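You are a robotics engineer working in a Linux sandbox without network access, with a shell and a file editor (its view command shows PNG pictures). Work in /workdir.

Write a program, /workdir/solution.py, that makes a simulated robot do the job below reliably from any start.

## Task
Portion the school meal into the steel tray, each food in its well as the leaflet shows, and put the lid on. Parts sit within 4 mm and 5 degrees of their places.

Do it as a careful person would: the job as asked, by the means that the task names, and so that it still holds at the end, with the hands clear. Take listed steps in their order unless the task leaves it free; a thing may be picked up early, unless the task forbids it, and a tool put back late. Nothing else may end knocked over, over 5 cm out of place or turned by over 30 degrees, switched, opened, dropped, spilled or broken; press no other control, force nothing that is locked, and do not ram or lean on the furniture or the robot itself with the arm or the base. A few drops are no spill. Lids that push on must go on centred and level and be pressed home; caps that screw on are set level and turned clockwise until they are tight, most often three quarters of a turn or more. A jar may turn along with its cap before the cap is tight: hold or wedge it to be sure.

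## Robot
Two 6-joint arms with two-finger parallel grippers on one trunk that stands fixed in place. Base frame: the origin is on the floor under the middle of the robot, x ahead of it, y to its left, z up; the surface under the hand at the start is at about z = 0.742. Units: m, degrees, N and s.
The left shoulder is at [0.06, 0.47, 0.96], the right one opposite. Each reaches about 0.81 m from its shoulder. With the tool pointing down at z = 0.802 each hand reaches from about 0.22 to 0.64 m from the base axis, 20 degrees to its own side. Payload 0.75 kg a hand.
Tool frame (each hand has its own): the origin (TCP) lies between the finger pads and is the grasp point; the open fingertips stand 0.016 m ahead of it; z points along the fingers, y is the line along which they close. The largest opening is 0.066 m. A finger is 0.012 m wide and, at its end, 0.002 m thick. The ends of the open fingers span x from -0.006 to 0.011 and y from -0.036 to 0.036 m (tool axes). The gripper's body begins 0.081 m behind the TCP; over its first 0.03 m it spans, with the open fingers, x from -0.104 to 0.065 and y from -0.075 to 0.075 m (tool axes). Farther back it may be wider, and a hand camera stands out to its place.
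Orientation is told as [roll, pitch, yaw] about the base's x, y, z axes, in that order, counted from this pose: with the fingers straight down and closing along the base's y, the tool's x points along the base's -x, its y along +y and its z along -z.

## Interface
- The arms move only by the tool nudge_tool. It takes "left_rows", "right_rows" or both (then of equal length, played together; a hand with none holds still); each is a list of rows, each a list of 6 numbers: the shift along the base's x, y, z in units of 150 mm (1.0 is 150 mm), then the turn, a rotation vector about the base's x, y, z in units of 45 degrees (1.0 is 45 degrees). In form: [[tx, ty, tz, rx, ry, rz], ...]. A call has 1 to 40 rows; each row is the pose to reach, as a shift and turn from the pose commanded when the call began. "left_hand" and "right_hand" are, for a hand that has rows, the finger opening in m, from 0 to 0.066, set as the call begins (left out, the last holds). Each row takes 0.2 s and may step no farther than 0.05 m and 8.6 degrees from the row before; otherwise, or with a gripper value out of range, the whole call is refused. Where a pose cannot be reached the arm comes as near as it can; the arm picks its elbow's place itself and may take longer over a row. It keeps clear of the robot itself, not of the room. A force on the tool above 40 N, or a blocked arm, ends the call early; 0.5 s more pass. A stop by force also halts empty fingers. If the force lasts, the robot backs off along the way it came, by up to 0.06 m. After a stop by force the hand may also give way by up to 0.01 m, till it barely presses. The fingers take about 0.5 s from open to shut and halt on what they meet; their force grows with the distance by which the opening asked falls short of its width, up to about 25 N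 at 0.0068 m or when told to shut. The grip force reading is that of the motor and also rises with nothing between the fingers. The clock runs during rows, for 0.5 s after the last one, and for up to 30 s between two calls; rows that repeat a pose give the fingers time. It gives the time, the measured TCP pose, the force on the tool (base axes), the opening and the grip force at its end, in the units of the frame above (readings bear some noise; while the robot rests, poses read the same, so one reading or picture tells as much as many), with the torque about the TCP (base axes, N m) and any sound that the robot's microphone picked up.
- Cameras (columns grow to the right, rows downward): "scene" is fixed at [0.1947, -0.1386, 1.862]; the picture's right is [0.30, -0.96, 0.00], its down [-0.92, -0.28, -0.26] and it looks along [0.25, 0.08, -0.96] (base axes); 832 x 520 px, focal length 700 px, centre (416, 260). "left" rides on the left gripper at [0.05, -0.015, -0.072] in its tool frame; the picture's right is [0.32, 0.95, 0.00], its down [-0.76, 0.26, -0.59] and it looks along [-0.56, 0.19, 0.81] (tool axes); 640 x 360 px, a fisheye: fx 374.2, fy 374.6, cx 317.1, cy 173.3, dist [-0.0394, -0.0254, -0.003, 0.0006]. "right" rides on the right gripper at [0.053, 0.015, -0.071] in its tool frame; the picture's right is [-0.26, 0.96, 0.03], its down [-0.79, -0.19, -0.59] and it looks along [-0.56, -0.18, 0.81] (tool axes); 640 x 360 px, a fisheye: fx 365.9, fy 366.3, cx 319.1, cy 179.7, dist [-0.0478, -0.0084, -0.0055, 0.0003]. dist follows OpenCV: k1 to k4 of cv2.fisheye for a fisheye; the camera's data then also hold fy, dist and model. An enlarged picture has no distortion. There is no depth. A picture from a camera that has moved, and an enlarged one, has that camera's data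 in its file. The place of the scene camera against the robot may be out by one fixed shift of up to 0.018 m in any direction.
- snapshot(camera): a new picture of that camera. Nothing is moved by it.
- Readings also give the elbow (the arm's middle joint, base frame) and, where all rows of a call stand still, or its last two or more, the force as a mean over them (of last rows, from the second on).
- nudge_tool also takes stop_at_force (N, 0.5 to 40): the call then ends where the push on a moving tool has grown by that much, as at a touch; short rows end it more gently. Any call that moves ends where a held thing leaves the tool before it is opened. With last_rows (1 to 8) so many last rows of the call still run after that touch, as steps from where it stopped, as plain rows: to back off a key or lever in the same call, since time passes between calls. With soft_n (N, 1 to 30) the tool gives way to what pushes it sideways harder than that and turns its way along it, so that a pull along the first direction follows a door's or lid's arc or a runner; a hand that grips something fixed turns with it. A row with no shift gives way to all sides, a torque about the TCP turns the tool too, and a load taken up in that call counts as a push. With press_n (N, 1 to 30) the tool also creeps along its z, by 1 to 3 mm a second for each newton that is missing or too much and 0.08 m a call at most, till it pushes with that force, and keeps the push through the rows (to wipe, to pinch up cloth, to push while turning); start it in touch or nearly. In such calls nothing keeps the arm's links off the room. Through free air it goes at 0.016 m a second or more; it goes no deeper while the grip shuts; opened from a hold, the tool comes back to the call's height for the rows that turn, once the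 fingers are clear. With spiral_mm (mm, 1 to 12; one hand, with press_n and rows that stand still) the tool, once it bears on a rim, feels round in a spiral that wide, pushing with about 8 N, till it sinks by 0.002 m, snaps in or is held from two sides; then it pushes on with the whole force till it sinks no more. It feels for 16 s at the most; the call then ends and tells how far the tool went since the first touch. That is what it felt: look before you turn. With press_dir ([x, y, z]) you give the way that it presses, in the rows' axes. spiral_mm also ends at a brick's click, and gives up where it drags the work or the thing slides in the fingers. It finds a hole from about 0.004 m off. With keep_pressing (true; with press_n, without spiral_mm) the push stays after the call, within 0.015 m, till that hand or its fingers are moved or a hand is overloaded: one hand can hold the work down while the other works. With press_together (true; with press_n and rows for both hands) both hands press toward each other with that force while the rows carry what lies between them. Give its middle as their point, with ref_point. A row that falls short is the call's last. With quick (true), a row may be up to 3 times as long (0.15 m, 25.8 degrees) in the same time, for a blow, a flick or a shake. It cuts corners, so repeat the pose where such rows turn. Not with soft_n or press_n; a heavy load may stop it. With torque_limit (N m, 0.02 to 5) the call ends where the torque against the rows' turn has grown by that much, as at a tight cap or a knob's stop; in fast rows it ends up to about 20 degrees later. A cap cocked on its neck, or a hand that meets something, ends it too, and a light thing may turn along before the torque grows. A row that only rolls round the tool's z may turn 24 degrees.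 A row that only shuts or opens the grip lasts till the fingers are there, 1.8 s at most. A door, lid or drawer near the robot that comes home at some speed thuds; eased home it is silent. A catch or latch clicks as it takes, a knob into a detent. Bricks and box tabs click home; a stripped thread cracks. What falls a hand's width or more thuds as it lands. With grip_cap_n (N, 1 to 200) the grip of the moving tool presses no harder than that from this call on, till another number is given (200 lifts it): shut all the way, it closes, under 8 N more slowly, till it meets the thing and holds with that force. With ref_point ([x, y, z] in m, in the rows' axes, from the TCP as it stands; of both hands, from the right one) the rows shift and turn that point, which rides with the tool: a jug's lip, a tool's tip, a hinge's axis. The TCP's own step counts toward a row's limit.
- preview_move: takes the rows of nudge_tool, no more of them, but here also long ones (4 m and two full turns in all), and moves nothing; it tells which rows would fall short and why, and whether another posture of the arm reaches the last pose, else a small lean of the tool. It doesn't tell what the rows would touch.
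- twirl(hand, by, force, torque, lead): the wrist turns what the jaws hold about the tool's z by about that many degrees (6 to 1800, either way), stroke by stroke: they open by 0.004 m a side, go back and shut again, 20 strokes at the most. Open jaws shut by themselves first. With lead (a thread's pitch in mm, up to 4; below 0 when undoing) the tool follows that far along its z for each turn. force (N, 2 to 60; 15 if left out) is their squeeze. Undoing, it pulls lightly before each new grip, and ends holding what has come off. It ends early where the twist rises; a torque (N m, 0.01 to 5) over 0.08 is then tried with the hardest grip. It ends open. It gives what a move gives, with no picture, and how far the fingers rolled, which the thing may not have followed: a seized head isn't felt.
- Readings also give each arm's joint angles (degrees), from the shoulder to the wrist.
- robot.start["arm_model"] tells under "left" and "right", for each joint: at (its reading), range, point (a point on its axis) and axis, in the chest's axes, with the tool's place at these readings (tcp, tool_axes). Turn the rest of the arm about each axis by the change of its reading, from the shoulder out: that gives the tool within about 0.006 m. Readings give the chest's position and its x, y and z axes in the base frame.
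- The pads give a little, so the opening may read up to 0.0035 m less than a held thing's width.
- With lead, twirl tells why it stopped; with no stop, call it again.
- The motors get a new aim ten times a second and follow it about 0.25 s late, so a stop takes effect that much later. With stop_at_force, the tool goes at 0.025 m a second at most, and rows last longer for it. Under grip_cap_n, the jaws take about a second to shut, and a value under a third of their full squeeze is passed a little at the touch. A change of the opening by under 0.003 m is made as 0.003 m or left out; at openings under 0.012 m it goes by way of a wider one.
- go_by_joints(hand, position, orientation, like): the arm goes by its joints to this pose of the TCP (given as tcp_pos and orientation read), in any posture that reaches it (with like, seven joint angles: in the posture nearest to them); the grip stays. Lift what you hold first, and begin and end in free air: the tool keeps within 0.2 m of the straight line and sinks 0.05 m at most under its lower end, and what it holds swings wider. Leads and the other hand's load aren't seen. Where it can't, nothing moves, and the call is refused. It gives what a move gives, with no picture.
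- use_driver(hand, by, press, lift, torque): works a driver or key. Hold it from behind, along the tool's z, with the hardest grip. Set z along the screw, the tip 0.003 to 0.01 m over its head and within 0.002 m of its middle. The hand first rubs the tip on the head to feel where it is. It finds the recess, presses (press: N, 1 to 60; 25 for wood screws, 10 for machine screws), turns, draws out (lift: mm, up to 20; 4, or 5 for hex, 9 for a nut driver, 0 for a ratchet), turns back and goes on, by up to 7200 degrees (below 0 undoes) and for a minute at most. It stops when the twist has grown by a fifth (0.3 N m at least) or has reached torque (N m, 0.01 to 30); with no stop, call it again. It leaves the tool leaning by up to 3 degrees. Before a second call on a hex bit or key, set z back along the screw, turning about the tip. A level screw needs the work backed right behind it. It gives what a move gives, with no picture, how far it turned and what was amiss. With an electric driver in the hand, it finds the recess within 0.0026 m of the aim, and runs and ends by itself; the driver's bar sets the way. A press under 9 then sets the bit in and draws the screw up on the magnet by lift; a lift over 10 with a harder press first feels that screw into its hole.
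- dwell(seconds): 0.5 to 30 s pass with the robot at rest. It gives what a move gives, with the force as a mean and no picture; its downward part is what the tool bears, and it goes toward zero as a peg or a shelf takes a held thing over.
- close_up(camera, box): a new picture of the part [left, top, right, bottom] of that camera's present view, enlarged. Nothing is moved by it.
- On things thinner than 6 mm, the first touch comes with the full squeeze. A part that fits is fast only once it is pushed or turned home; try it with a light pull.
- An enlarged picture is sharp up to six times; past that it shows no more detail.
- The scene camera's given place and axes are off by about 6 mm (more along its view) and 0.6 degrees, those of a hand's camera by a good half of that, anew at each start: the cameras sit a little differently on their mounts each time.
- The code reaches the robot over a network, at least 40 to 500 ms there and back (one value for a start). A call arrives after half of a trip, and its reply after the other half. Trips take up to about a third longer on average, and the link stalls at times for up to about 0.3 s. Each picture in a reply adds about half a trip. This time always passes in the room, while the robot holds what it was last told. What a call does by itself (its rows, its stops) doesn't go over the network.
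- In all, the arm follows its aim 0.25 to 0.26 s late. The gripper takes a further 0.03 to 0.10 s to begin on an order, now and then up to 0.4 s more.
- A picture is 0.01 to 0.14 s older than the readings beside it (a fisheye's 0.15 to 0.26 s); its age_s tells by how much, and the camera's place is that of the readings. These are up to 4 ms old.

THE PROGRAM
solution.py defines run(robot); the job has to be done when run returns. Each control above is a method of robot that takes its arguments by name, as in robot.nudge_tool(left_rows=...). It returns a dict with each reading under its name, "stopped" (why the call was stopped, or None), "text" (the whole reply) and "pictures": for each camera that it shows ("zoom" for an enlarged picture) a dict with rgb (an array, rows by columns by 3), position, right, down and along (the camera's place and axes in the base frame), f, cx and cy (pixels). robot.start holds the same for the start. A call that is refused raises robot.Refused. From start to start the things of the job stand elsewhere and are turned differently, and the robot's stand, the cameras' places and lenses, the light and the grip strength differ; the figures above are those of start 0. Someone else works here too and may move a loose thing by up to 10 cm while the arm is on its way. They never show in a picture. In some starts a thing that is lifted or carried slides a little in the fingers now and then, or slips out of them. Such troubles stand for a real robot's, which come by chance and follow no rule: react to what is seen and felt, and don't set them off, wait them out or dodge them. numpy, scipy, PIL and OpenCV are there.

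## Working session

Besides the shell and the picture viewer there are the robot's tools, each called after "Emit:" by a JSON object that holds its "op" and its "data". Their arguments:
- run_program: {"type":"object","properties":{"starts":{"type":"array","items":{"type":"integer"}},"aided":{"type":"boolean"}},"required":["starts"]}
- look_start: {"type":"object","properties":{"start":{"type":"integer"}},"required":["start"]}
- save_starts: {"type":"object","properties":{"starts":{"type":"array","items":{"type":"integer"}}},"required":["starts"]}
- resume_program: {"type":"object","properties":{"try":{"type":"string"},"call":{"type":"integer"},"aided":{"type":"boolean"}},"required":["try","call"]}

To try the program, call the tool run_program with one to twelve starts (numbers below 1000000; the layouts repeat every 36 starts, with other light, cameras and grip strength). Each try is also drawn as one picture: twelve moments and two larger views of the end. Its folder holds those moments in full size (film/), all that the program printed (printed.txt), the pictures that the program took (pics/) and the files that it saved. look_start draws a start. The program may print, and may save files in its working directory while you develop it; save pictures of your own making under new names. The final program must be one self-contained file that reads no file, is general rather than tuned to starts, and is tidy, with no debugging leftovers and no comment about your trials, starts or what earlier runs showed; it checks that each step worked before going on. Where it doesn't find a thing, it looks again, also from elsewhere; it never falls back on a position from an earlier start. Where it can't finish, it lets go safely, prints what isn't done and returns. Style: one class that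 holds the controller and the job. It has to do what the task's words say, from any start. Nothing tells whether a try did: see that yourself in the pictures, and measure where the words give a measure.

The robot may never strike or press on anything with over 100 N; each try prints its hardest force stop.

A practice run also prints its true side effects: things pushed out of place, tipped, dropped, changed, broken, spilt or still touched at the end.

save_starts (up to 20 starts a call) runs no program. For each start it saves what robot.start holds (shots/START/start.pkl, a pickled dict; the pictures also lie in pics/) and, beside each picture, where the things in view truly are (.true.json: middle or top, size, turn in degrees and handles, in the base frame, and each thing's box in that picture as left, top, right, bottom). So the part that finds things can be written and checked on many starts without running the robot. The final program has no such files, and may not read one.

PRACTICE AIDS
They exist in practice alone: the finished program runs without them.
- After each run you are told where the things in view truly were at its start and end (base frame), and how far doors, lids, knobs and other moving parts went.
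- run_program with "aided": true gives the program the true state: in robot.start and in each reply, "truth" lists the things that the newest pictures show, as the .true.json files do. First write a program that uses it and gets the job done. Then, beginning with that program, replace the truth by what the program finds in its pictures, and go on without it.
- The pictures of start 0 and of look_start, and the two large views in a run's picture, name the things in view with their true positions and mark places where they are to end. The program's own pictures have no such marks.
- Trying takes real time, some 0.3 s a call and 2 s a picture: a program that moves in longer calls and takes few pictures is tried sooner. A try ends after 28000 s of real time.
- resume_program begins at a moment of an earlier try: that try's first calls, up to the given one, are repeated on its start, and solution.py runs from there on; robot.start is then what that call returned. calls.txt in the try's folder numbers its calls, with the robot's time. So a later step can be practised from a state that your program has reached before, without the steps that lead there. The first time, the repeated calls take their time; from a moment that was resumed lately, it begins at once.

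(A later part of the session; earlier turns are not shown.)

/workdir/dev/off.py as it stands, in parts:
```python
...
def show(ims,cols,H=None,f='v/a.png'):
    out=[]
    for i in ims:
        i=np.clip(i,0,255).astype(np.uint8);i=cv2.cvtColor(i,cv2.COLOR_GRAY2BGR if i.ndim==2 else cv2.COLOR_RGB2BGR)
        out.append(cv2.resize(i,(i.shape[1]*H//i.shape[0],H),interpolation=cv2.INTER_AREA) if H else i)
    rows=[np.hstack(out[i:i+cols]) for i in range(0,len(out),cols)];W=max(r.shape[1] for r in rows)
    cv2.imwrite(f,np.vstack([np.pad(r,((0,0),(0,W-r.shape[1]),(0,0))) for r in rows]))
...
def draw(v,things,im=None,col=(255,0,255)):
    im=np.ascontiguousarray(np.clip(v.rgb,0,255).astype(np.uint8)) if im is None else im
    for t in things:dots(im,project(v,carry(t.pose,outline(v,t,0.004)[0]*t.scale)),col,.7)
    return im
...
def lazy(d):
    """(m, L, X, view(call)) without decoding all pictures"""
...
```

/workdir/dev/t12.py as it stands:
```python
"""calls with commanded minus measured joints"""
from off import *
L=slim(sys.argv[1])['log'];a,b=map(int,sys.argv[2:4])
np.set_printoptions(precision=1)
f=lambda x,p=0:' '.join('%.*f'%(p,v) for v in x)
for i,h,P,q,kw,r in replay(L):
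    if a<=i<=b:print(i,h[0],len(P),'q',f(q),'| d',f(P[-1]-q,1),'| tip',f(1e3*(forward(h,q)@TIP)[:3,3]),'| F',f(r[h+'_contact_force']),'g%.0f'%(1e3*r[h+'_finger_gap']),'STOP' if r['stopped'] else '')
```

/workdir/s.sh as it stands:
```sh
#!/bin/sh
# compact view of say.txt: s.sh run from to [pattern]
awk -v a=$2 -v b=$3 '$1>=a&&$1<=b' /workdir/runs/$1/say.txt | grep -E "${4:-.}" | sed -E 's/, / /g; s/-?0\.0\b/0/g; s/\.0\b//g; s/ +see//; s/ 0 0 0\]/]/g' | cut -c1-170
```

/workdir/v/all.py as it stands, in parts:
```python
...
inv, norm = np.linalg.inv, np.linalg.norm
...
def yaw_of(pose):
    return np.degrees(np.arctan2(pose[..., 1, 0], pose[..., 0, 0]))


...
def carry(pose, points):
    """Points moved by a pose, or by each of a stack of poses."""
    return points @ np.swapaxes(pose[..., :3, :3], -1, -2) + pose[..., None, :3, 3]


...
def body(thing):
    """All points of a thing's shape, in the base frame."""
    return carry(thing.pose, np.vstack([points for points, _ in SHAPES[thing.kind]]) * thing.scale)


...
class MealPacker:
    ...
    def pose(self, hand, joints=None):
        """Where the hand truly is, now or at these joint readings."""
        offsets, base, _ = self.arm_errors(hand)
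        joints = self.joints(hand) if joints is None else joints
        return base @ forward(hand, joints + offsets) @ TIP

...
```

Emit:
{"op": "run_program", "data": {"starts": [216,251,237,217,220,227], "aided": true}}

```text
start 216: the program ran to its end; ended at 2726 s after 668 calls; force stops 0; side effects: none; picture: runs/038_start216/film.png
truly, at the start (base frame, m): school meal tray middle [0.436, -0.109, 0.765], turned -79.0 degrees; rice round middle [0.406, 0.309, 0.765], turned -38.0 degrees; rice round middle [0.41, 0.203, 0.765], turned 122.0 degrees; rice round middle [0.399, 0.138, 0.765], turned -16.0 degrees; tempeh block middle [0.484, 0.287, 0.755], turned 138.0 degrees; tempeh block middle [0.478, 0.216, 0.755], turned -167.0 degrees; fried drumstick middle [0.582, 0.239, 0.762], turned -34.0 degrees; corn cob piece middle [0.483, 0.148, 0.764], turned 17.0 degrees; watermelon piece middle [0.571, 0.16, 0.758], turned -85.0 degrees; school meal tray lid middle [0.431, -0.378, 0.797], turned 15.0 degrees; serving pan middle [0.49, 0.214, 0.754], turned -95.0 degrees; lid stand middle [0.429, -0.365, 0.769], turned -100.0 degrees; leaflet middle [0.762, -0.149, 0.886], turned -99.0 degrees
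truly, at the end (base frame, m): school meal tray middle [0.379, -0.082, 0.765], turned -94.0 degrees; rice round middle [0.379, -0.125, 0.764], turned 51.0 degrees; rice round middle [0.376, -0.035, 0.768], turned -42.0 degrees; rice round middle [0.429, -0.129, 0.764], turned -167.0 degrees; tempeh block middle [0.482, 0.285, 0.755], turned 138.0 degrees; tempeh block middle [0.476, 0.214, 0.755], turned -168.0 degrees; fried drumstick middle [0.58, 0.236, 0.762], turned -34.0 degrees; corn cob piece middle [0.48, 0.146, 0.764], turned 16.0 degrees; watermelon piece middle [0.568, 0.157, 0.758], turned -86.0 degrees; school meal tray lid middle [0.431, -0.378, 0.797], turned 15.0 degrees
Trouble: the rice has slipped
Trouble: no way was found to serve the rice
Trouble: no way was found to serve the rice
Trouble: no way was found to serve the rice
Trouble: no way was found to serve the rice
Trouble: no way was found to serve the rice
Trouble: no way was found to serve the rice
Trouble: no way was found to serve the rice
Trouble: no way was found to serve the rice
Trouble: no way was found to serve the rice
Trouble: no way was found to serve the rice
Trouble: no way was found to serve the rice
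Not done: portioning the food, putting the lid on

start 251: the program ran to its end; ended at 4157 s after 1019 calls; force stops 0; side effects: none; picture: runs/038_start251/film.png
truly, at the start (base frame, m): school meal tray middle [0.477, -0.246, 0.76], turned -5.0 degrees; rice round middle [0.43, 0.182, 0.761], turned -158.0 degrees; rice round middle [0.421, 0.077, 0.761], turned 138.0 degrees; rice round middle [0.427, 0.004, 0.761], turned 66.0 degrees; tempeh block middle [0.484, 0.19, 0.751], turned -84.0 degrees; tempeh block middle [0.501, 0.12, 0.751], turned -7.0 degrees; fried drumstick middle [0.59, 0.041, 0.757], turned 109.0 degrees; corn cob piece middle [0.511, 0.039, 0.76], turned -77.0 degrees; watermelon piece middle [0.605, 0.167, 0.754], turned -164.0 degrees; school meal tray lid middle [0.416, -0.62, 0.792], turned 32.0 degrees; serving pan middle [0.509, 0.106, 0.75], turned -90.0 degrees; leaflet middle [0.768, -0.279, 0.876], turned -89.0 degrees
truly, at the end (base frame, m): school meal tray middle [0.461, -0.26, 0.76], turned 37.0 degrees; rice round middle [0.493, -0.232, 0.76], turned -118.0 degrees; rice round middle [0.462, -0.195, 0.76], turned 152.0 degrees; rice round middle [0.442, -0.069, 0.759], turned 169.0 degrees; tempeh block middle [0.484, 0.19, 0.751], turned -85.0 degrees; tempeh block middle [0.501, 0.12, 0.751], turned -9.0 degrees; fried drumstick middle [0.586, 0.039, 0.757], turned 106.0 degrees; corn cob piece middle [0.463, 0.102, 0.767], turned -74.0 degrees; watermelon piece middle [0.604, 0.164, 0.754], turned -166.0 degrees; school meal tray lid middle [0.416, -0.62, 0.792], turned 32.0 degrees; lid stand middle [0.416, -0.62, 0.764], turned -92.0 degrees
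Trouble: the rice has slipped
Trouble: no way was found to serve the rice
Trouble: no way was found to serve the rice
Trouble: no way was found to serve the rice
Trouble: no way was found to serve the rice
Trouble: the rice is no longer where it was
Trouble: the corn has slipped
Trouble: no way was found to serve the rice
Trouble: no way was found to serve the rice
Trouble: no way was found to serve the rice
Trouble: no way was found to serve the rice
Trouble: no way was found to serve the rice
Not done: portioning the food, putting the lid on

start 237: the program ran to its end; ended at 1917 s after 633 calls; force stops 0; side effects: none; picture: runs/038_start237/film.png
truly, at the start (base frame, m): school meal tray middle [0.4, -0.249, 0.767], turned 3.0 degrees; rice round middle [0.339, 0.164, 0.768], turned -122.0 degrees; rice round middle [0.404, 0.019, 0.768], turned -89.0 degrees; rice round middle [0.323, 0.042, 0.768], turned 8.0 degrees; tempeh block middle [0.422, 0.18, 0.758], turned 168.0 degrees; tempeh block middle [0.437, 0.091, 0.758], turned -5.0 degrees; fried drumstick middle [0.529, 0.131, 0.764], turned -159.0 degrees; corn cob piece middle [0.33, 0.103, 0.767], turned 100.0 degrees; watermelon piece middle [0.488, 0.031, 0.761], turned 46.0 degrees; school meal tray lid middle [0.388, -0.56, 0.799], turned 2.0 degrees; serving pan middle [0.422, 0.09, 0.757], turned -94.0 degrees; leaflet middle [0.712, -0.304, 0.874], turned -88.0 degrees; lid stand middle [0.373, -0.569, 0.771], turned -90.0 degrees
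truly, at the end (base frame, m): school meal tray middle [0.41, -0.245, 0.767], turned 3.0 degrees; rice round middle [0.447, -0.146, 0.767], turned -88.0 degrees; rice round middle [0.45, -0.238, 0.767], turned -70.0 degrees; rice round middle [0.448, -0.192, 0.767], turned -16.0 degrees; tempeh block middle [0.361, -0.248, 0.757], turned 92.0 degrees; tempeh block middle [0.362, -0.246, 0.773], turned -87.0 degrees; fried drumstick middle [0.356, -0.162, 0.763], turned 91.0 degrees; corn cob piece middle [0.368, -0.333, 0.766], turned 176.0 degrees; watermelon piece middle [0.456, -0.324, 0.76], turned 5.0 degrees; school meal tray lid middle [0.411, -0.243, 0.791], turned 3.0 degrees; lid stand middle [0.373, -0.569, 0.771], turned -90.0 degrees
Trouble: the rice has slipped
Trouble: the rice has slipped
The meal is packed.

start 217: the program ran to its end; ended at 2816 s after 849 calls; force stops 0; side effects: none; picture: runs/038_start217/film.png
truly, at the start (base frame, m): school meal tray middle [0.461, -0.2, 0.758], turned -75.0 degrees; rice round middle [0.333, 0.206, 0.758], turned 37.0 degrees; rice round middle [0.337, 0.151, 0.758], turned 144.0 degrees; rice round middle [0.339, 0.067, 0.758], turned -163.0 degrees; tempeh block middle [0.433, 0.223, 0.749], turned -17.0 degrees; tempeh block middle [0.438, 0.142, 0.749], turned 66.0 degrees; fried drumstick middle [0.515, 0.162, 0.755], turned 34.0 degrees; corn cob piece middle [0.413, 0.034, 0.758], turned 170.0 degrees; watermelon piece middle [0.511, 0.073, 0.752], turned -78.0 degrees; school meal tray lid middle [0.539, -0.507, 0.79], turned 156.0 degrees; serving pan middle [0.429, 0.132, 0.748], turned -88.0 degrees
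truly, at the end (base frame, m): school meal tray middle [0.46, -0.199, 0.758], turned -75.0 degrees; rice round middle [0.565, -0.215, 0.758], turned -14.0 degrees; rice round middle [0.476, -0.238, 0.758], turned 103.0 degrees; rice round middle [0.522, -0.226, 0.758], turned 5.0 degrees; tempeh block middle [0.447, -0.138, 0.748], turned -164.0 degrees; tempeh block middle [0.438, 0.142, 0.749], turned 66.0 degrees; fried drumstick middle [0.531, -0.13, 0.754], turned 15.0 degrees; corn cob piece middle [0.368, -0.175, 0.757], turned 87.0 degrees; watermelon piece middle [0.395, -0.26, 0.751], turned -75.0 degrees; school meal tray lid middle [0.539, -0.507, 0.79], turned 156.0 degrees
Trouble: the melon has slipped
Trouble: the tempeh has slipped
STOP 495 stopped in row 3 (right hand): the held thing left the tool; the commanded pose is now the measured one
Trouble: stopped in row 3 (right hand): the held thing left the tool; the commanded pose is now the measured one
Trouble: no way was found to serve the tempeh
Trouble: no way was found to serve the tempeh
Trouble: no way was found to serve the tempeh
Trouble: no way was found to serve the tempeh
Trouble: no way was found to serve the tempeh
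Trouble: no way was found to serve the tempeh
Trouble: no way was found to serve the tempeh
Trouble: no way was found to serve the tempeh
Trouble: no way was found to serve the tempeh
Not done: portioning the food, putting the lid on

start 220: the program ran to its end; ended at 2224 s after 747 calls; force stops 0; side effects: none; picture: runs/038_start220/film.png
truly, at the start (base frame, m): school meal tray middle [0.499, -0.202, 0.768], turned 16.0 degrees; rice round middle [0.392, 0.105, 0.769], turned 165.0 degrees; rice round middle [0.274, 0.242, 0.769], turned -49.0 degrees; rice round middle [0.326, 0.064, 0.769], turned 67.0 degrees; tempeh block middle [0.348, 0.233, 0.759], turned -116.0 degrees; tempeh block middle [0.387, 0.176, 0.759], turned 103.0 degrees; fried drumstick middle [0.46, 0.242, 0.765], turned 61.0 degrees; corn cob piece middle [0.299, 0.165, 0.768], turned -46.0 degrees; watermelon piece middle [0.501, 0.174, 0.762], turned -109.0 degrees; school meal tray lid middle [0.579, -0.514, 0.801], turned -57.0 degrees; serving pan middle [0.387, 0.176, 0.758], turned -73.0 degrees; serving glove box middle [0.703, 0.345, 0.852], turned 46.0 degrees
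truly, at the end (base frame, m): school meal tray middle [0.436, -0.189, 0.768], turned 14.0 degrees; rice round middle [0.474, -0.174, 0.768], turned 26.0 degrees; rice round middle [0.452, -0.084, 0.768], turned 71.0 degrees; rice round middle [0.462, -0.128, 0.768], turned 54.0 degrees; tempeh block middle [0.386, -0.202, 0.774], turned 103.0 degrees; tempeh block middle [0.387, -0.201, 0.758], turned 103.0 degrees; fried drumstick middle [0.366, -0.116, 0.764], turned 104.0 degrees; corn cob piece middle [0.409, -0.284, 0.767], turned -60.0 degrees; watermelon piece middle [0.497, -0.257, 0.761], turned 15.0 degrees; school meal tray lid middle [0.438, -0.188, 0.793], turned 14.0 degrees
Trouble: the rice has slipped
Trouble: the tempeh has slipped
The meal is packed.

start 227: the program ran to its end; ended at 4929 s after 1249 calls; force stops 0; side effects: none; picture: runs/038_start227/film.png
truly, at the start (base frame, m): school meal tray middle [0.421, -0.13, 0.768], turned 14.0 degrees; rice round middle [0.301, 0.311, 0.768], turned -155.0 degrees; rice round middle [0.356, 0.151, 0.768], turned -146.0 degrees; rice round middle [0.425, 0.17, 0.768], turned -136.0 degrees; tempeh block middle [0.39, 0.338, 0.758], turned -178.0 degrees; tempeh block middle [0.409, 0.262, 0.758], turned 22.0 degrees; fried drumstick middle [0.52, 0.304, 0.764], turned -179.0 degrees; corn cob piece middle [0.328, 0.237, 0.767], turned -167.0 degrees; watermelon piece middle [0.515, 0.211, 0.761], turned 21.0 degrees; school meal tray lid middle [0.534, -0.438, 0.8], turned 179.0 degrees; serving pan middle [0.424, 0.239, 0.757], turned -79.0 degrees; serving glove box middle [0.736, 0.315, 0.797], turned -48.0 degrees
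truly, at the end (base frame, m): school meal tray middle [0.425, -0.128, 0.768], turned 13.0 degrees; rice round middle [0.454, -0.067, 0.767], turned -22.0 degrees; rice round middle [0.466, -0.113, 0.767], turned 79.0 degrees; rice round middle [0.443, -0.022, 0.767], turned 0.0 degrees; tempeh block middle [0.382, 0.339, 0.758], turned 179.0 degrees; tempeh block middle [0.396, 0.262, 0.758], turned 19.0 degrees; fried drumstick middle [0.36, -0.055, 0.763], turned 103.0 degrees; corn cob piece middle [0.397, -0.221, 0.766], turned 142.0 degrees; watermelon piece middle [0.433, -0.016, 0.798], turned -87.0 degrees; school meal tray lid middle [0.534, -0.438, 0.8], turned 179.0 degrees
Trouble: the corn has slipped
Trouble: the melon is no longer where it was
Trouble: the melon is no longer where it was
Trouble: the melon has slipped
Trouble: the rice was not found
Trouble: the rice was not found
Trouble: the rice was not found
Trouble: the rice was not found
Trouble: the rice was not found
Trouble: the rice was not found
Trouble: the rice was not found
Trouble: the rice was not found
Not done: portioning the food, putting the lid on
```

```bash
cd /workdir; for r in 216 251 217 227 237 220; do echo "== $r"; ./s.sh 038_start$r 0 2000 'DROPPED|stray|TROUBLE' | cut -c1-110 | awk '{k=$2 $3 $4 $5 $6} k!=p{print} {p=k}' | head -14; done
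```

```text
== 216
169 DROPPED rice 0.4783 ([0.376 -0.035 0.768] 90)
172 TROUBLE RuntimeError('the rice has slipped') [('portion' 1832) ('serve' 1799) ('transfer' 1402) ('carry_ov
218 stray [0.385 -0.033 0.7742] tilt 86.3571 7.1002
323 TROUBLE RuntimeError('no way was found to serve the rice') [('portion' 1832) ('serve' 1796) ('find_way' 18
== 251
96 DROPPED rice 0.2222 ([0.461 -0.064 0.76] 90)
99 TROUBLE RuntimeError('the rice has slipped') [('portion' 1832) ('serve' 1799) ('transfer' 1402) ('carry_ove
137 stray [0.457 -0.063 0.772] tilt 90.0019 2.1182
250 TROUBLE RuntimeError('no way was found to serve the rice') [('portion' 1832) ('serve' 1796) ('find_way' 18
291 stray [0.457 -0.063 0.772] tilt 92.6966 3.881
291 TROUBLE RuntimeError('no way was found to serve the rice') [('portion' 1832) ('serve' 1796) ('find_way' 18
332 stray [0.457 -0.063 0.772] tilt 92.8227 4.9281
332 TROUBLE RuntimeError('no way was found to serve the rice') [('portion' 1832) ('serve' 1796) ('find_way' 18
373 stray [0.457 -0.063 0.772] tilt 92.6799 4.1077
373 TROUBLE RuntimeError('no way was found to serve the rice') [('portion' 1832) ('serve' 1796) ('find_way' 18
414 stray [0.457 -0.063 0.772] tilt 92.4457 4.9115
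433 TROUBLE RuntimeError('the rice is no longer where it was') [('portion' 1832) ('serve' 1799) ('transfer' 14
478 stray [0.457 -0.063 0.772] tilt 90.4012 7.1644
507 DROPPED corn 0.6842 ([0.432 0.127 0.767] 24)
== 217
321 DROPPED melon 0.4444 ([0.427 0.043 0.752] 0)
324 TROUBLE RuntimeError('the melon has slipped') [('portion' 1832) ('serve' 1799) ('transfer' 1402) ('carry_o
428 DROPPED tempeh 0.8654 ([0.448 -0.139 0.748] 0)
431 TROUBLE RuntimeError('the tempeh has slipped') [('portion' 1832) ('serve' 1799) ('transfer' 1402) ('carry_
482 stray [0.442 -0.141 0.7684] tilt 11.5415 12.8178
495 TROUBLE RuntimeError('stopped in row 3 (right hand): the held thing left the tool; the commanded pose is n
547 stray [0.442 -0.141 0.7684] tilt 0 12.4898
547 TROUBLE RuntimeError('no way was found to serve the tempeh') [('portion' 1832) ('serve' 1796) ('find_way' 
== 227
185 DROPPED corn 0.8333 ([0.345 0.142 0.767] 0)
188 TROUBLE RuntimeError('the corn has slipped') [('portion' 1832) ('serve' 1799) ('transfer' 1402) ('carry_ov
348 TROUBLE RuntimeError('the melon is no longer where it was') [('portion' 1832) ('serve' 1799) ('transfer' 1
501 DROPPED melon 0.48 ([0.433 -0.016 0.798] 5)
504 TROUBLE RuntimeError('the melon has slipped') [('portion' 1832) ('serve' 1799) ('transfer' 1402) ('carry_o
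557 stray [0.478 -0.204 0.7786] tilt 80.9609 3.3721
565 stray [0.361 -0.141 0.7786] tilt 86.4387 6.1432
573 stray [0.745 -0.696 0.7786] tilt 102.3854 8.7551
582 stray [0.661 -0.702 0.7786] tilt 98.3385 9.9715
590 stray [0.577 -0.711 0.7786] tilt 93.1085 9.8976
598 stray [0.625 -0.705 0.7786] tilt 98.6111 8.7735
606 stray [0.511 -0.714 0.7786] tilt 93.7068 10.0526
606 TROUBLE RuntimeError('the rice was not found') [('portion' 1827) ('survey' 1922) ('survey' 1258) ('find_in
651 stray [0.478 -0.204 0.7786] tilt 86.1211 12.2071
== 237
145 DROPPED rice 0.5455 ([0.36 0.067 0.768] 0)
148 TROUBLE RuntimeError('the rice has slipped') [('portion' 1832) ('serve' 1799) ('transfer' 1402) ('carry_ov
198 DROPPED rice 0.1538 ([0.386 0.032 0.768] 0)
201 TROUBLE RuntimeError('the rice has slipped') [('portion' 1832) ('serve' 1799) ('transfer' 1402) ('carry_ov
== 220
175 DROPPED rice 0.5 ([0.466 -0.179 0.768] 0)
178 TROUBLE RuntimeError('the rice has slipped') [('portion' 1832) ('serve' 1799) ('transfer' 1402) ('carry_ov
226 stray [0.901 -0.675 0.7759] tilt 107.4387 5.8848
234 stray [0.838 0.195 0.7759] tilt 0 52.9084
242 stray [0.463 -0.177 0.7759] tilt 0 7.1205
470 DROPPED tempeh 0.9167 ([0.313 0.072 0.759] 0)
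473 TROUBLE RuntimeError('the tempeh has slipped') [('portion' 1832) ('serve' 1799) ('transfer' 1402) ('carry_
```

```bash
cd /workdir; ./s.sh 038_start227 340 500 '==|melon|found|TROUBLE|slide' | cut -c1-120 | head -24;  ./s.sh 038_start217 482 495 | cut -c1-120; for r in 237 220; do ./s.sh 038_start$r 0 1200 'under|hooked| low| rim| out|home|pushed| press| down .*tray' | tail -8 | cut -c1-100; done; cd dev; python score.py runs/038_start237 runs/038_start220 | head -2
```

```text
343 melon m0.53 s1.00 [0.6 0.7 1 0 0 -0.7] err [0 2.9 8.6 20 0 0.6]
343 == melon right 20.8546 lean 18
348 melon m0.27 s1.00 [1.7 3.4 -0.1 0 0 0.8] err [-11 6.2 0.6 0 0 -2]
348 TROUBLE RuntimeError('the melon is no longer where it was') [('portion' 1832) ('serve' 1799) ('transfer' 1400) ('pic
386 found temp 0.99 temp 0.98 melo 0.92
386 == melon left 58.4991 lean 18
389 melon m1.00 s1.00 [1.1 0.4 -0.4 0 0 0.2] err [-1.4 0.4 -2.3 0 0 -0.2]
395 melon m1.00 s0.77 [-0.3 -0.6 -0.3 0 0 0.4] err [-0.5 0.4 -1.7 0 0 0.4]
399 melon m1.00 s0.77 [0.5 0.2 -1 0.1 -1.2 -0.1] err [-1.7 0.5 -1.1 0 0 -0.1]
413 melon m0.49 s1.00 [-6 -3 0 0 0 8.1] err [-2.6 2.4 8.5 26 0 1.7]
413 == melon right 40.4082 lean 18
419 melon m0.03 s1.00 [2.7 -2.9 0 0 0 0.2] err [-40.4 32.3 0.5 0 0 41.5]
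419 TROUBLE RuntimeError('the melon is no longer where it was') [('portion' 1832) ('serve' 1799) ('transfer' 1400) ('pic
458 found temp 0.99 temp 0.99 melo 0.97
458 == melon left 34.7496 lean 0
461 melon m0.98 s1.00 [0.7 -0.8 -0.3 0 0 0.1] err [-0.9 0.9 -2.1 0 0 0.4]
465 melon m1.00 s0.78 [-0.1 0.1 -0.4 0 0 0.2] err [-0.2 0.8 -2 0 0 0.3]
469 melon m0.97 s0.78 [-0.1 -0.2 -0.8 0.1 0.1 0] err [-0.7 1.2 -0.3]
483 melon m1.00 s1.00 [-0.6 0.8 2 0 0 0.8] err [-0.4 0.6 -1.4]
483 == melon right 22.8632 lean 18
489 melon m1.00 s1.00 [-0.7 0.3 0.2 0 0 -0.5] err [0.3 0.3 -1.7 0 0 0.5]
496 melon m0.93 s0.78 [-0.3 -0.4 -0.3 0 0 -0.4] err [0.5 0.5 -1.2 0 0 -0.1]
482 tempeh m0.97 s3.00 [0 0 0] err [1.3 -1 1.8 0 0 -1.6]
482 stray [0.442 -0.141 0.7684] tilt 11.5415 12.8178
482 improve tray 3772 1 22.8602 22.8602
482 improve pan 2227 12 70.8126 70.8126
482 == tempeh right 67.2126 lean 0
485 tempeh m1.00 s1.00 [0.1 0 0.4 0 0 -0.7] err [1.2 -0.9 1.4 0 0 -0.9]
493 shut 0.0377 0.0355 5.2 [0.2 0.7 2.5 0.5 1 -0.1]
494 tempeh m0.89 s0.72 [0.8 -0.3 0 0 0 0.3] err [0.5 -0.9 1.2 1 0 -1.3]
495 TROUBLE RuntimeError('stopped in row 3 (right hand): the held thing left the tool; the commanded pose is now the mea
548 under 28.6268 0.7273 0.7273 [-0.145 0.04] -15 0 False [18 8] [30 19 21]
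565 down [15.9 -1.8 87.2 21 0 0] tray [2 4 0 0 0 0.9]
567 hooked [10 -0.5 88.2 21 0 0] tray [2 1 0 0 0 0.9]
571 low [4.1 1.8 56.2 7 0 0] tray [2 1 0 0 0 0.9]
573 rim [1 -0.1 39.2] tray [2 1 0 0 0 0.9]
576 out [1 -0.1 39.2] tray [2 1 0 0 0 0.9]
593 press [1 -0.1 39.2] tray [2 1 0 0 0 0.9]
629 home [1.9 -1.1 39.2] tray [2.7 1.6 0 0 0 0.9]
657 under 8.2767 0 0 [-0.1467 0] 0 180 True [18 8] [28 15 12]
673 down [15 -2 82.5 18 0 0] tray [0 0 0 0 0 -0.3]
675 hooked [6.8 -1.8 83.5 18 0 0] tray [0 0 0 0 0 -0.3]
679 low [0.4 -2.2 53.5 5 0 0] tray [0 0 0 0 0 -0.3]
681 rim [-0.5 -1.9 40.5] tray [0 0 0 0 0 -0.3]
684 out [-0.5 -1.9 40.5] tray [0 0 0 0 0 -0.3]
704 press [-0.5 -1.9 40.5] tray [0 0 0 0 0 -0.3]
743 home [0.5 -2.2 40.5] tray [4.5 5.5 0 0 0 -1.3]
038_start237 r0.5 r1.7 r1.3 c2.7 t1.4/1 t1.0/0 m2.2/2 d2.4/2 l2.2/0
038_start220 r2.3 r2.1 r2.9 c0.4 t2.5/1 t1.1/1 m0.8/1 d2.0/0 l2.2/0
```

```bash
cd /workdir; ./s.sh 038_start227 310 343 '==|melon|down|shut' | cut -c1-120; ./s.sh 038_start227 390 413 'down|shut'; cd dev; cat t67.py | head -12; python t67.py runs/038_start227 melon 333 348;  python t67.py runs/038_start227 melon 400 418; python t12.py runs/038_start227 404 412
```

```text
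316 == melon left 34.717 lean 0
321 melon m0.78 s1.00 [-2.2 3.5 0.4 0 0 0.1] err [0.7 -2.7 -0.8 0 0 0.3]
326 shut 0.0423 0.0404 3.3 [0.4 -0.3 0.4 -0.3 0 0.1]
327 melon m0.54 s0.66 [0.1 -0.5 -0.2 0 0 -0.3] err [0.5 -1.4 -0.3 0 0 0.7]
331 melon m0.98 s0.66 [2.5 3 0.6 1.8 -1.3 -0.4] err [-1.2 1 -1.4 0 0 0.5]
338 down [-0.2 0.6 1.2 0.3 0 0]
343 melon m0.53 s1.00 [0.6 0.7 1 0 0 -0.7] err [0 2.9 8.6 20 0 0.6]
343 == melon right 20.8546 lean 18
394 shut 0.0423 0.0408 4.1 [0 0.7 -1.2 0.1 0.2 -0.1]
408 down [-0.7 0.6 -0.3 0.1 0.2 -0.1]
"""true pose of a food per call: t67 run kind a b"""
from off import *
L=slim(sys.argv[1])['log'];a,b=map(int,sys.argv[3:5]);last=None
for i,(n,kw,r) in enumerate(L):
    if a<=i<=b and not isinstance(r,str):
        s=[(np.round(np.array(x['centre'])*1e3).astype(int).tolist(),int(x['yaw']),x['tilt']) for x in r.get('truth',[]) if x['name']==NAMES[sys.argv[2]]]
        if s and s!=last:print(i,*s)
        last=s or last
333 ([349, 119, 772], 147, 21)
334 ([350, 118, 771], 148, 22)
335 ([350, 119, 771], 147, 21)
336 ([349, 120, 770], 147, 21)
337 ([349, 120, 770], 147, 20)
338 ([349, 121, 770], 147, 20)
339 ([349, 121, 770], 146, 20)
340 ([350, 121, 770], 146, 20)
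347 ([340, 127, 761], 145, 0)
400 ([349, 118, 778], -48, 8)
401 ([349, 116, 772], -45, 23)
402 ([348, 117, 772], -45, 23)
404 ([349, 117, 771], -46, 22)
405 ([347, 117, 771], -46, 21)
409 ([345, 116, 770], -43, 17)
410 ([344, 116, 770], -43, 21)
411 ([341, 116, 769], -39, 26)
417 ([312, 146, 761], -7, 0)
404 l 4 q 43 39 90 21 57 66 | d 0.2 -0.8 -0.3 0.2 0.0 -0.1 | tip 344 117 759 | F -1 2 1 g40 
405 l 4 q 43 39 90 21 58 66 | d 0.1 -1.0 -0.3 0.1 -0.2 -0.0 | tip 342 117 758 | F -1 2 1 g40 
406 l 4 q 43 39 90 21 58 66 | d 0.1 -0.9 -0.3 0.2 -0.3 -0.1 | tip 342 117 758 | F -1 2 1 g40 
407 l 4 q 43 39 90 21 58 66 | d 0.1 -1.0 -0.3 0.2 -0.4 -0.1 | tip 342 117 758 | F -3 2 1 g40 
408 l 4 q 43 39 90 21 58 66 | d 0.1 -0.9 -0.3 0.2 -0.4 -0.1 | tip 342 117 758 | F -2 3 -0 g40 
409 l 2 q 43 39 90 21 58 66 | d 0.1 -1.0 -0.3 0.2 -0.4 -0.1 | tip 342 117 758 | F -2 2 -1 g43 
410 l 2 q 43 39 90 21 57 66 | d 0.1 -0.9 -0.4 0.2 -0.2 -0.1 | tip 343 117 758 | F -1 1 1 g48 
411 l 8 q 43 34 89 19 64 69 | d 0.1 -1.3 -0.4 0.0 0.2 0.2 | tip 344 118 810 | F 2 -1 -0 g47 
412 l 3 q 43 34 89 19 64 69 | d 0.1 -1.3 -0.4 0.0 0.1 0.3 | tip 344 118 810 | F 2 -1 -1 g66 
```

```bash
cd /workdir; ./s.sh 038_start227 0 480 ' pan |vessels' | cut -c1-110; cd dev; python t67.py runs/038_start227 pan 0 480 | tr '\n' ' '
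```

```text
50 vessels 0.7442 0.9937 0.7484 0.9924 0.7912 0.9934
58 vessels 0.7436 0.9947 0.7436 1.0008 0.7912 0.9934
82 pan m0.85 s2.74 [-0.2 0 0 0 0 -0.1] err -
188 pan m0.88 s0.71 [0.4 -1.7 -0.3 0 0 0.2] err [-1.7 1.4 2.2 0 0 -0.3]
224 pan m0.79 s2.68 [-0.1 0.1 0] err -
330 pan m0.59 s1.07 [-0.4 0.3 0.5 0 0 0.1] err [-0.7 -0.6 1.3 0 0 -0.2]
386 pan m0.83 s2.74 [0.2 -0.4 0 0 0 0.1] err -
398 pan m0.82 s0.78 [-0.2 -0.6 0.5 0 0 -0.2] err [-1.1 1 1.4 0 0 0.9]
458 pan m0.84 s2.69 [-13.4 0.2 0 0 0 177] err -
468 pan m0.87 s0.65 [-1 -2.1 0.6 0 0 -0.1] err [-0.9 2.4 1.3 0 0 -0.1]
0 ([424, 239, 757], -79, 0) 337 ([424, 239, 757], -78, 0) 401 ([424, 237, 757], -78, 0) 404 ([424, 236, 757], -78, 0) 409 ([424, 235, 757], -78, 0) 417 ([410, 239, 757], -82, 0) 
```

```bash
cd /workdir/dev; cat > t70b.py <<'E'
from w import *
m,L,X,view=lazy('runs/038_start227');pan=[b for c,a,b in X if c==386 and b.kind=='pan'][0];ims=[]
print(pan.scale,pan.pose[:3,3],yaw_of(pan.pose),[x['size'] for x in L[0][2]['truth'] if 'pan' in x['name']])
for c in (398,413,386):
    v=view(c);ims.append(draw(v,[pan]+[a for k,a,b in X if k==413]))
g=[a for k,a,b in X if k==413][0];print(np.abs(carry(inv(pan.pose),body(g))).max(0)*1e3)
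show(ims,3,420)
E
python t70b.py; python t12.py runs/038_start227 414 418
```

```text
1.0007676829076404 [0.43 0.24 0.74] 11.246229073078862 [[0.287, 0.301, 0.023]]
[132.26 138.16  26.89]
414 l 40 q -21 5 92 6 82 -12 | d -0.3 -1.5 -0.3 -0.0 -0.1 -0.6 | tip 428 585 1000 | F 4 1 0 g66 
415 l 22 q -50 -8 93 -0 90 -50 | d 0.0 -0.6 -0.7 0.3 0.0 -0.3 | tip 272 727 1075 | F 0 1 -0 g66 
416 r 40 q 8 29 65 -2 76 -103 | d 0.3 -0.5 -0.9 -0.3 -0.4 -0.2 | tip 593 -407 958 | F -8 0 -2 g66 
417 r 40 q 65 63 36 -5 66 -155 | d -0.2 -1.9 0.2 0.1 -0.8 0.2 | tip 351 111 786 | F -4 -8 -1 g66 
418 r 2 q 65 63 37 -5 64 -155 | d -0.2 -1.8 -0.7 -0.1 0.3 0.1 | tip 350 111 782 | F 5 14 -1 g66 
```

View /workdir/v/a.png

```text
The path /workdir/v/a.png does not exist. Please provide a valid path.
```

```bash
cd /workdir/dev; python t70b.py >/dev/null
```

```text
(no output)
```

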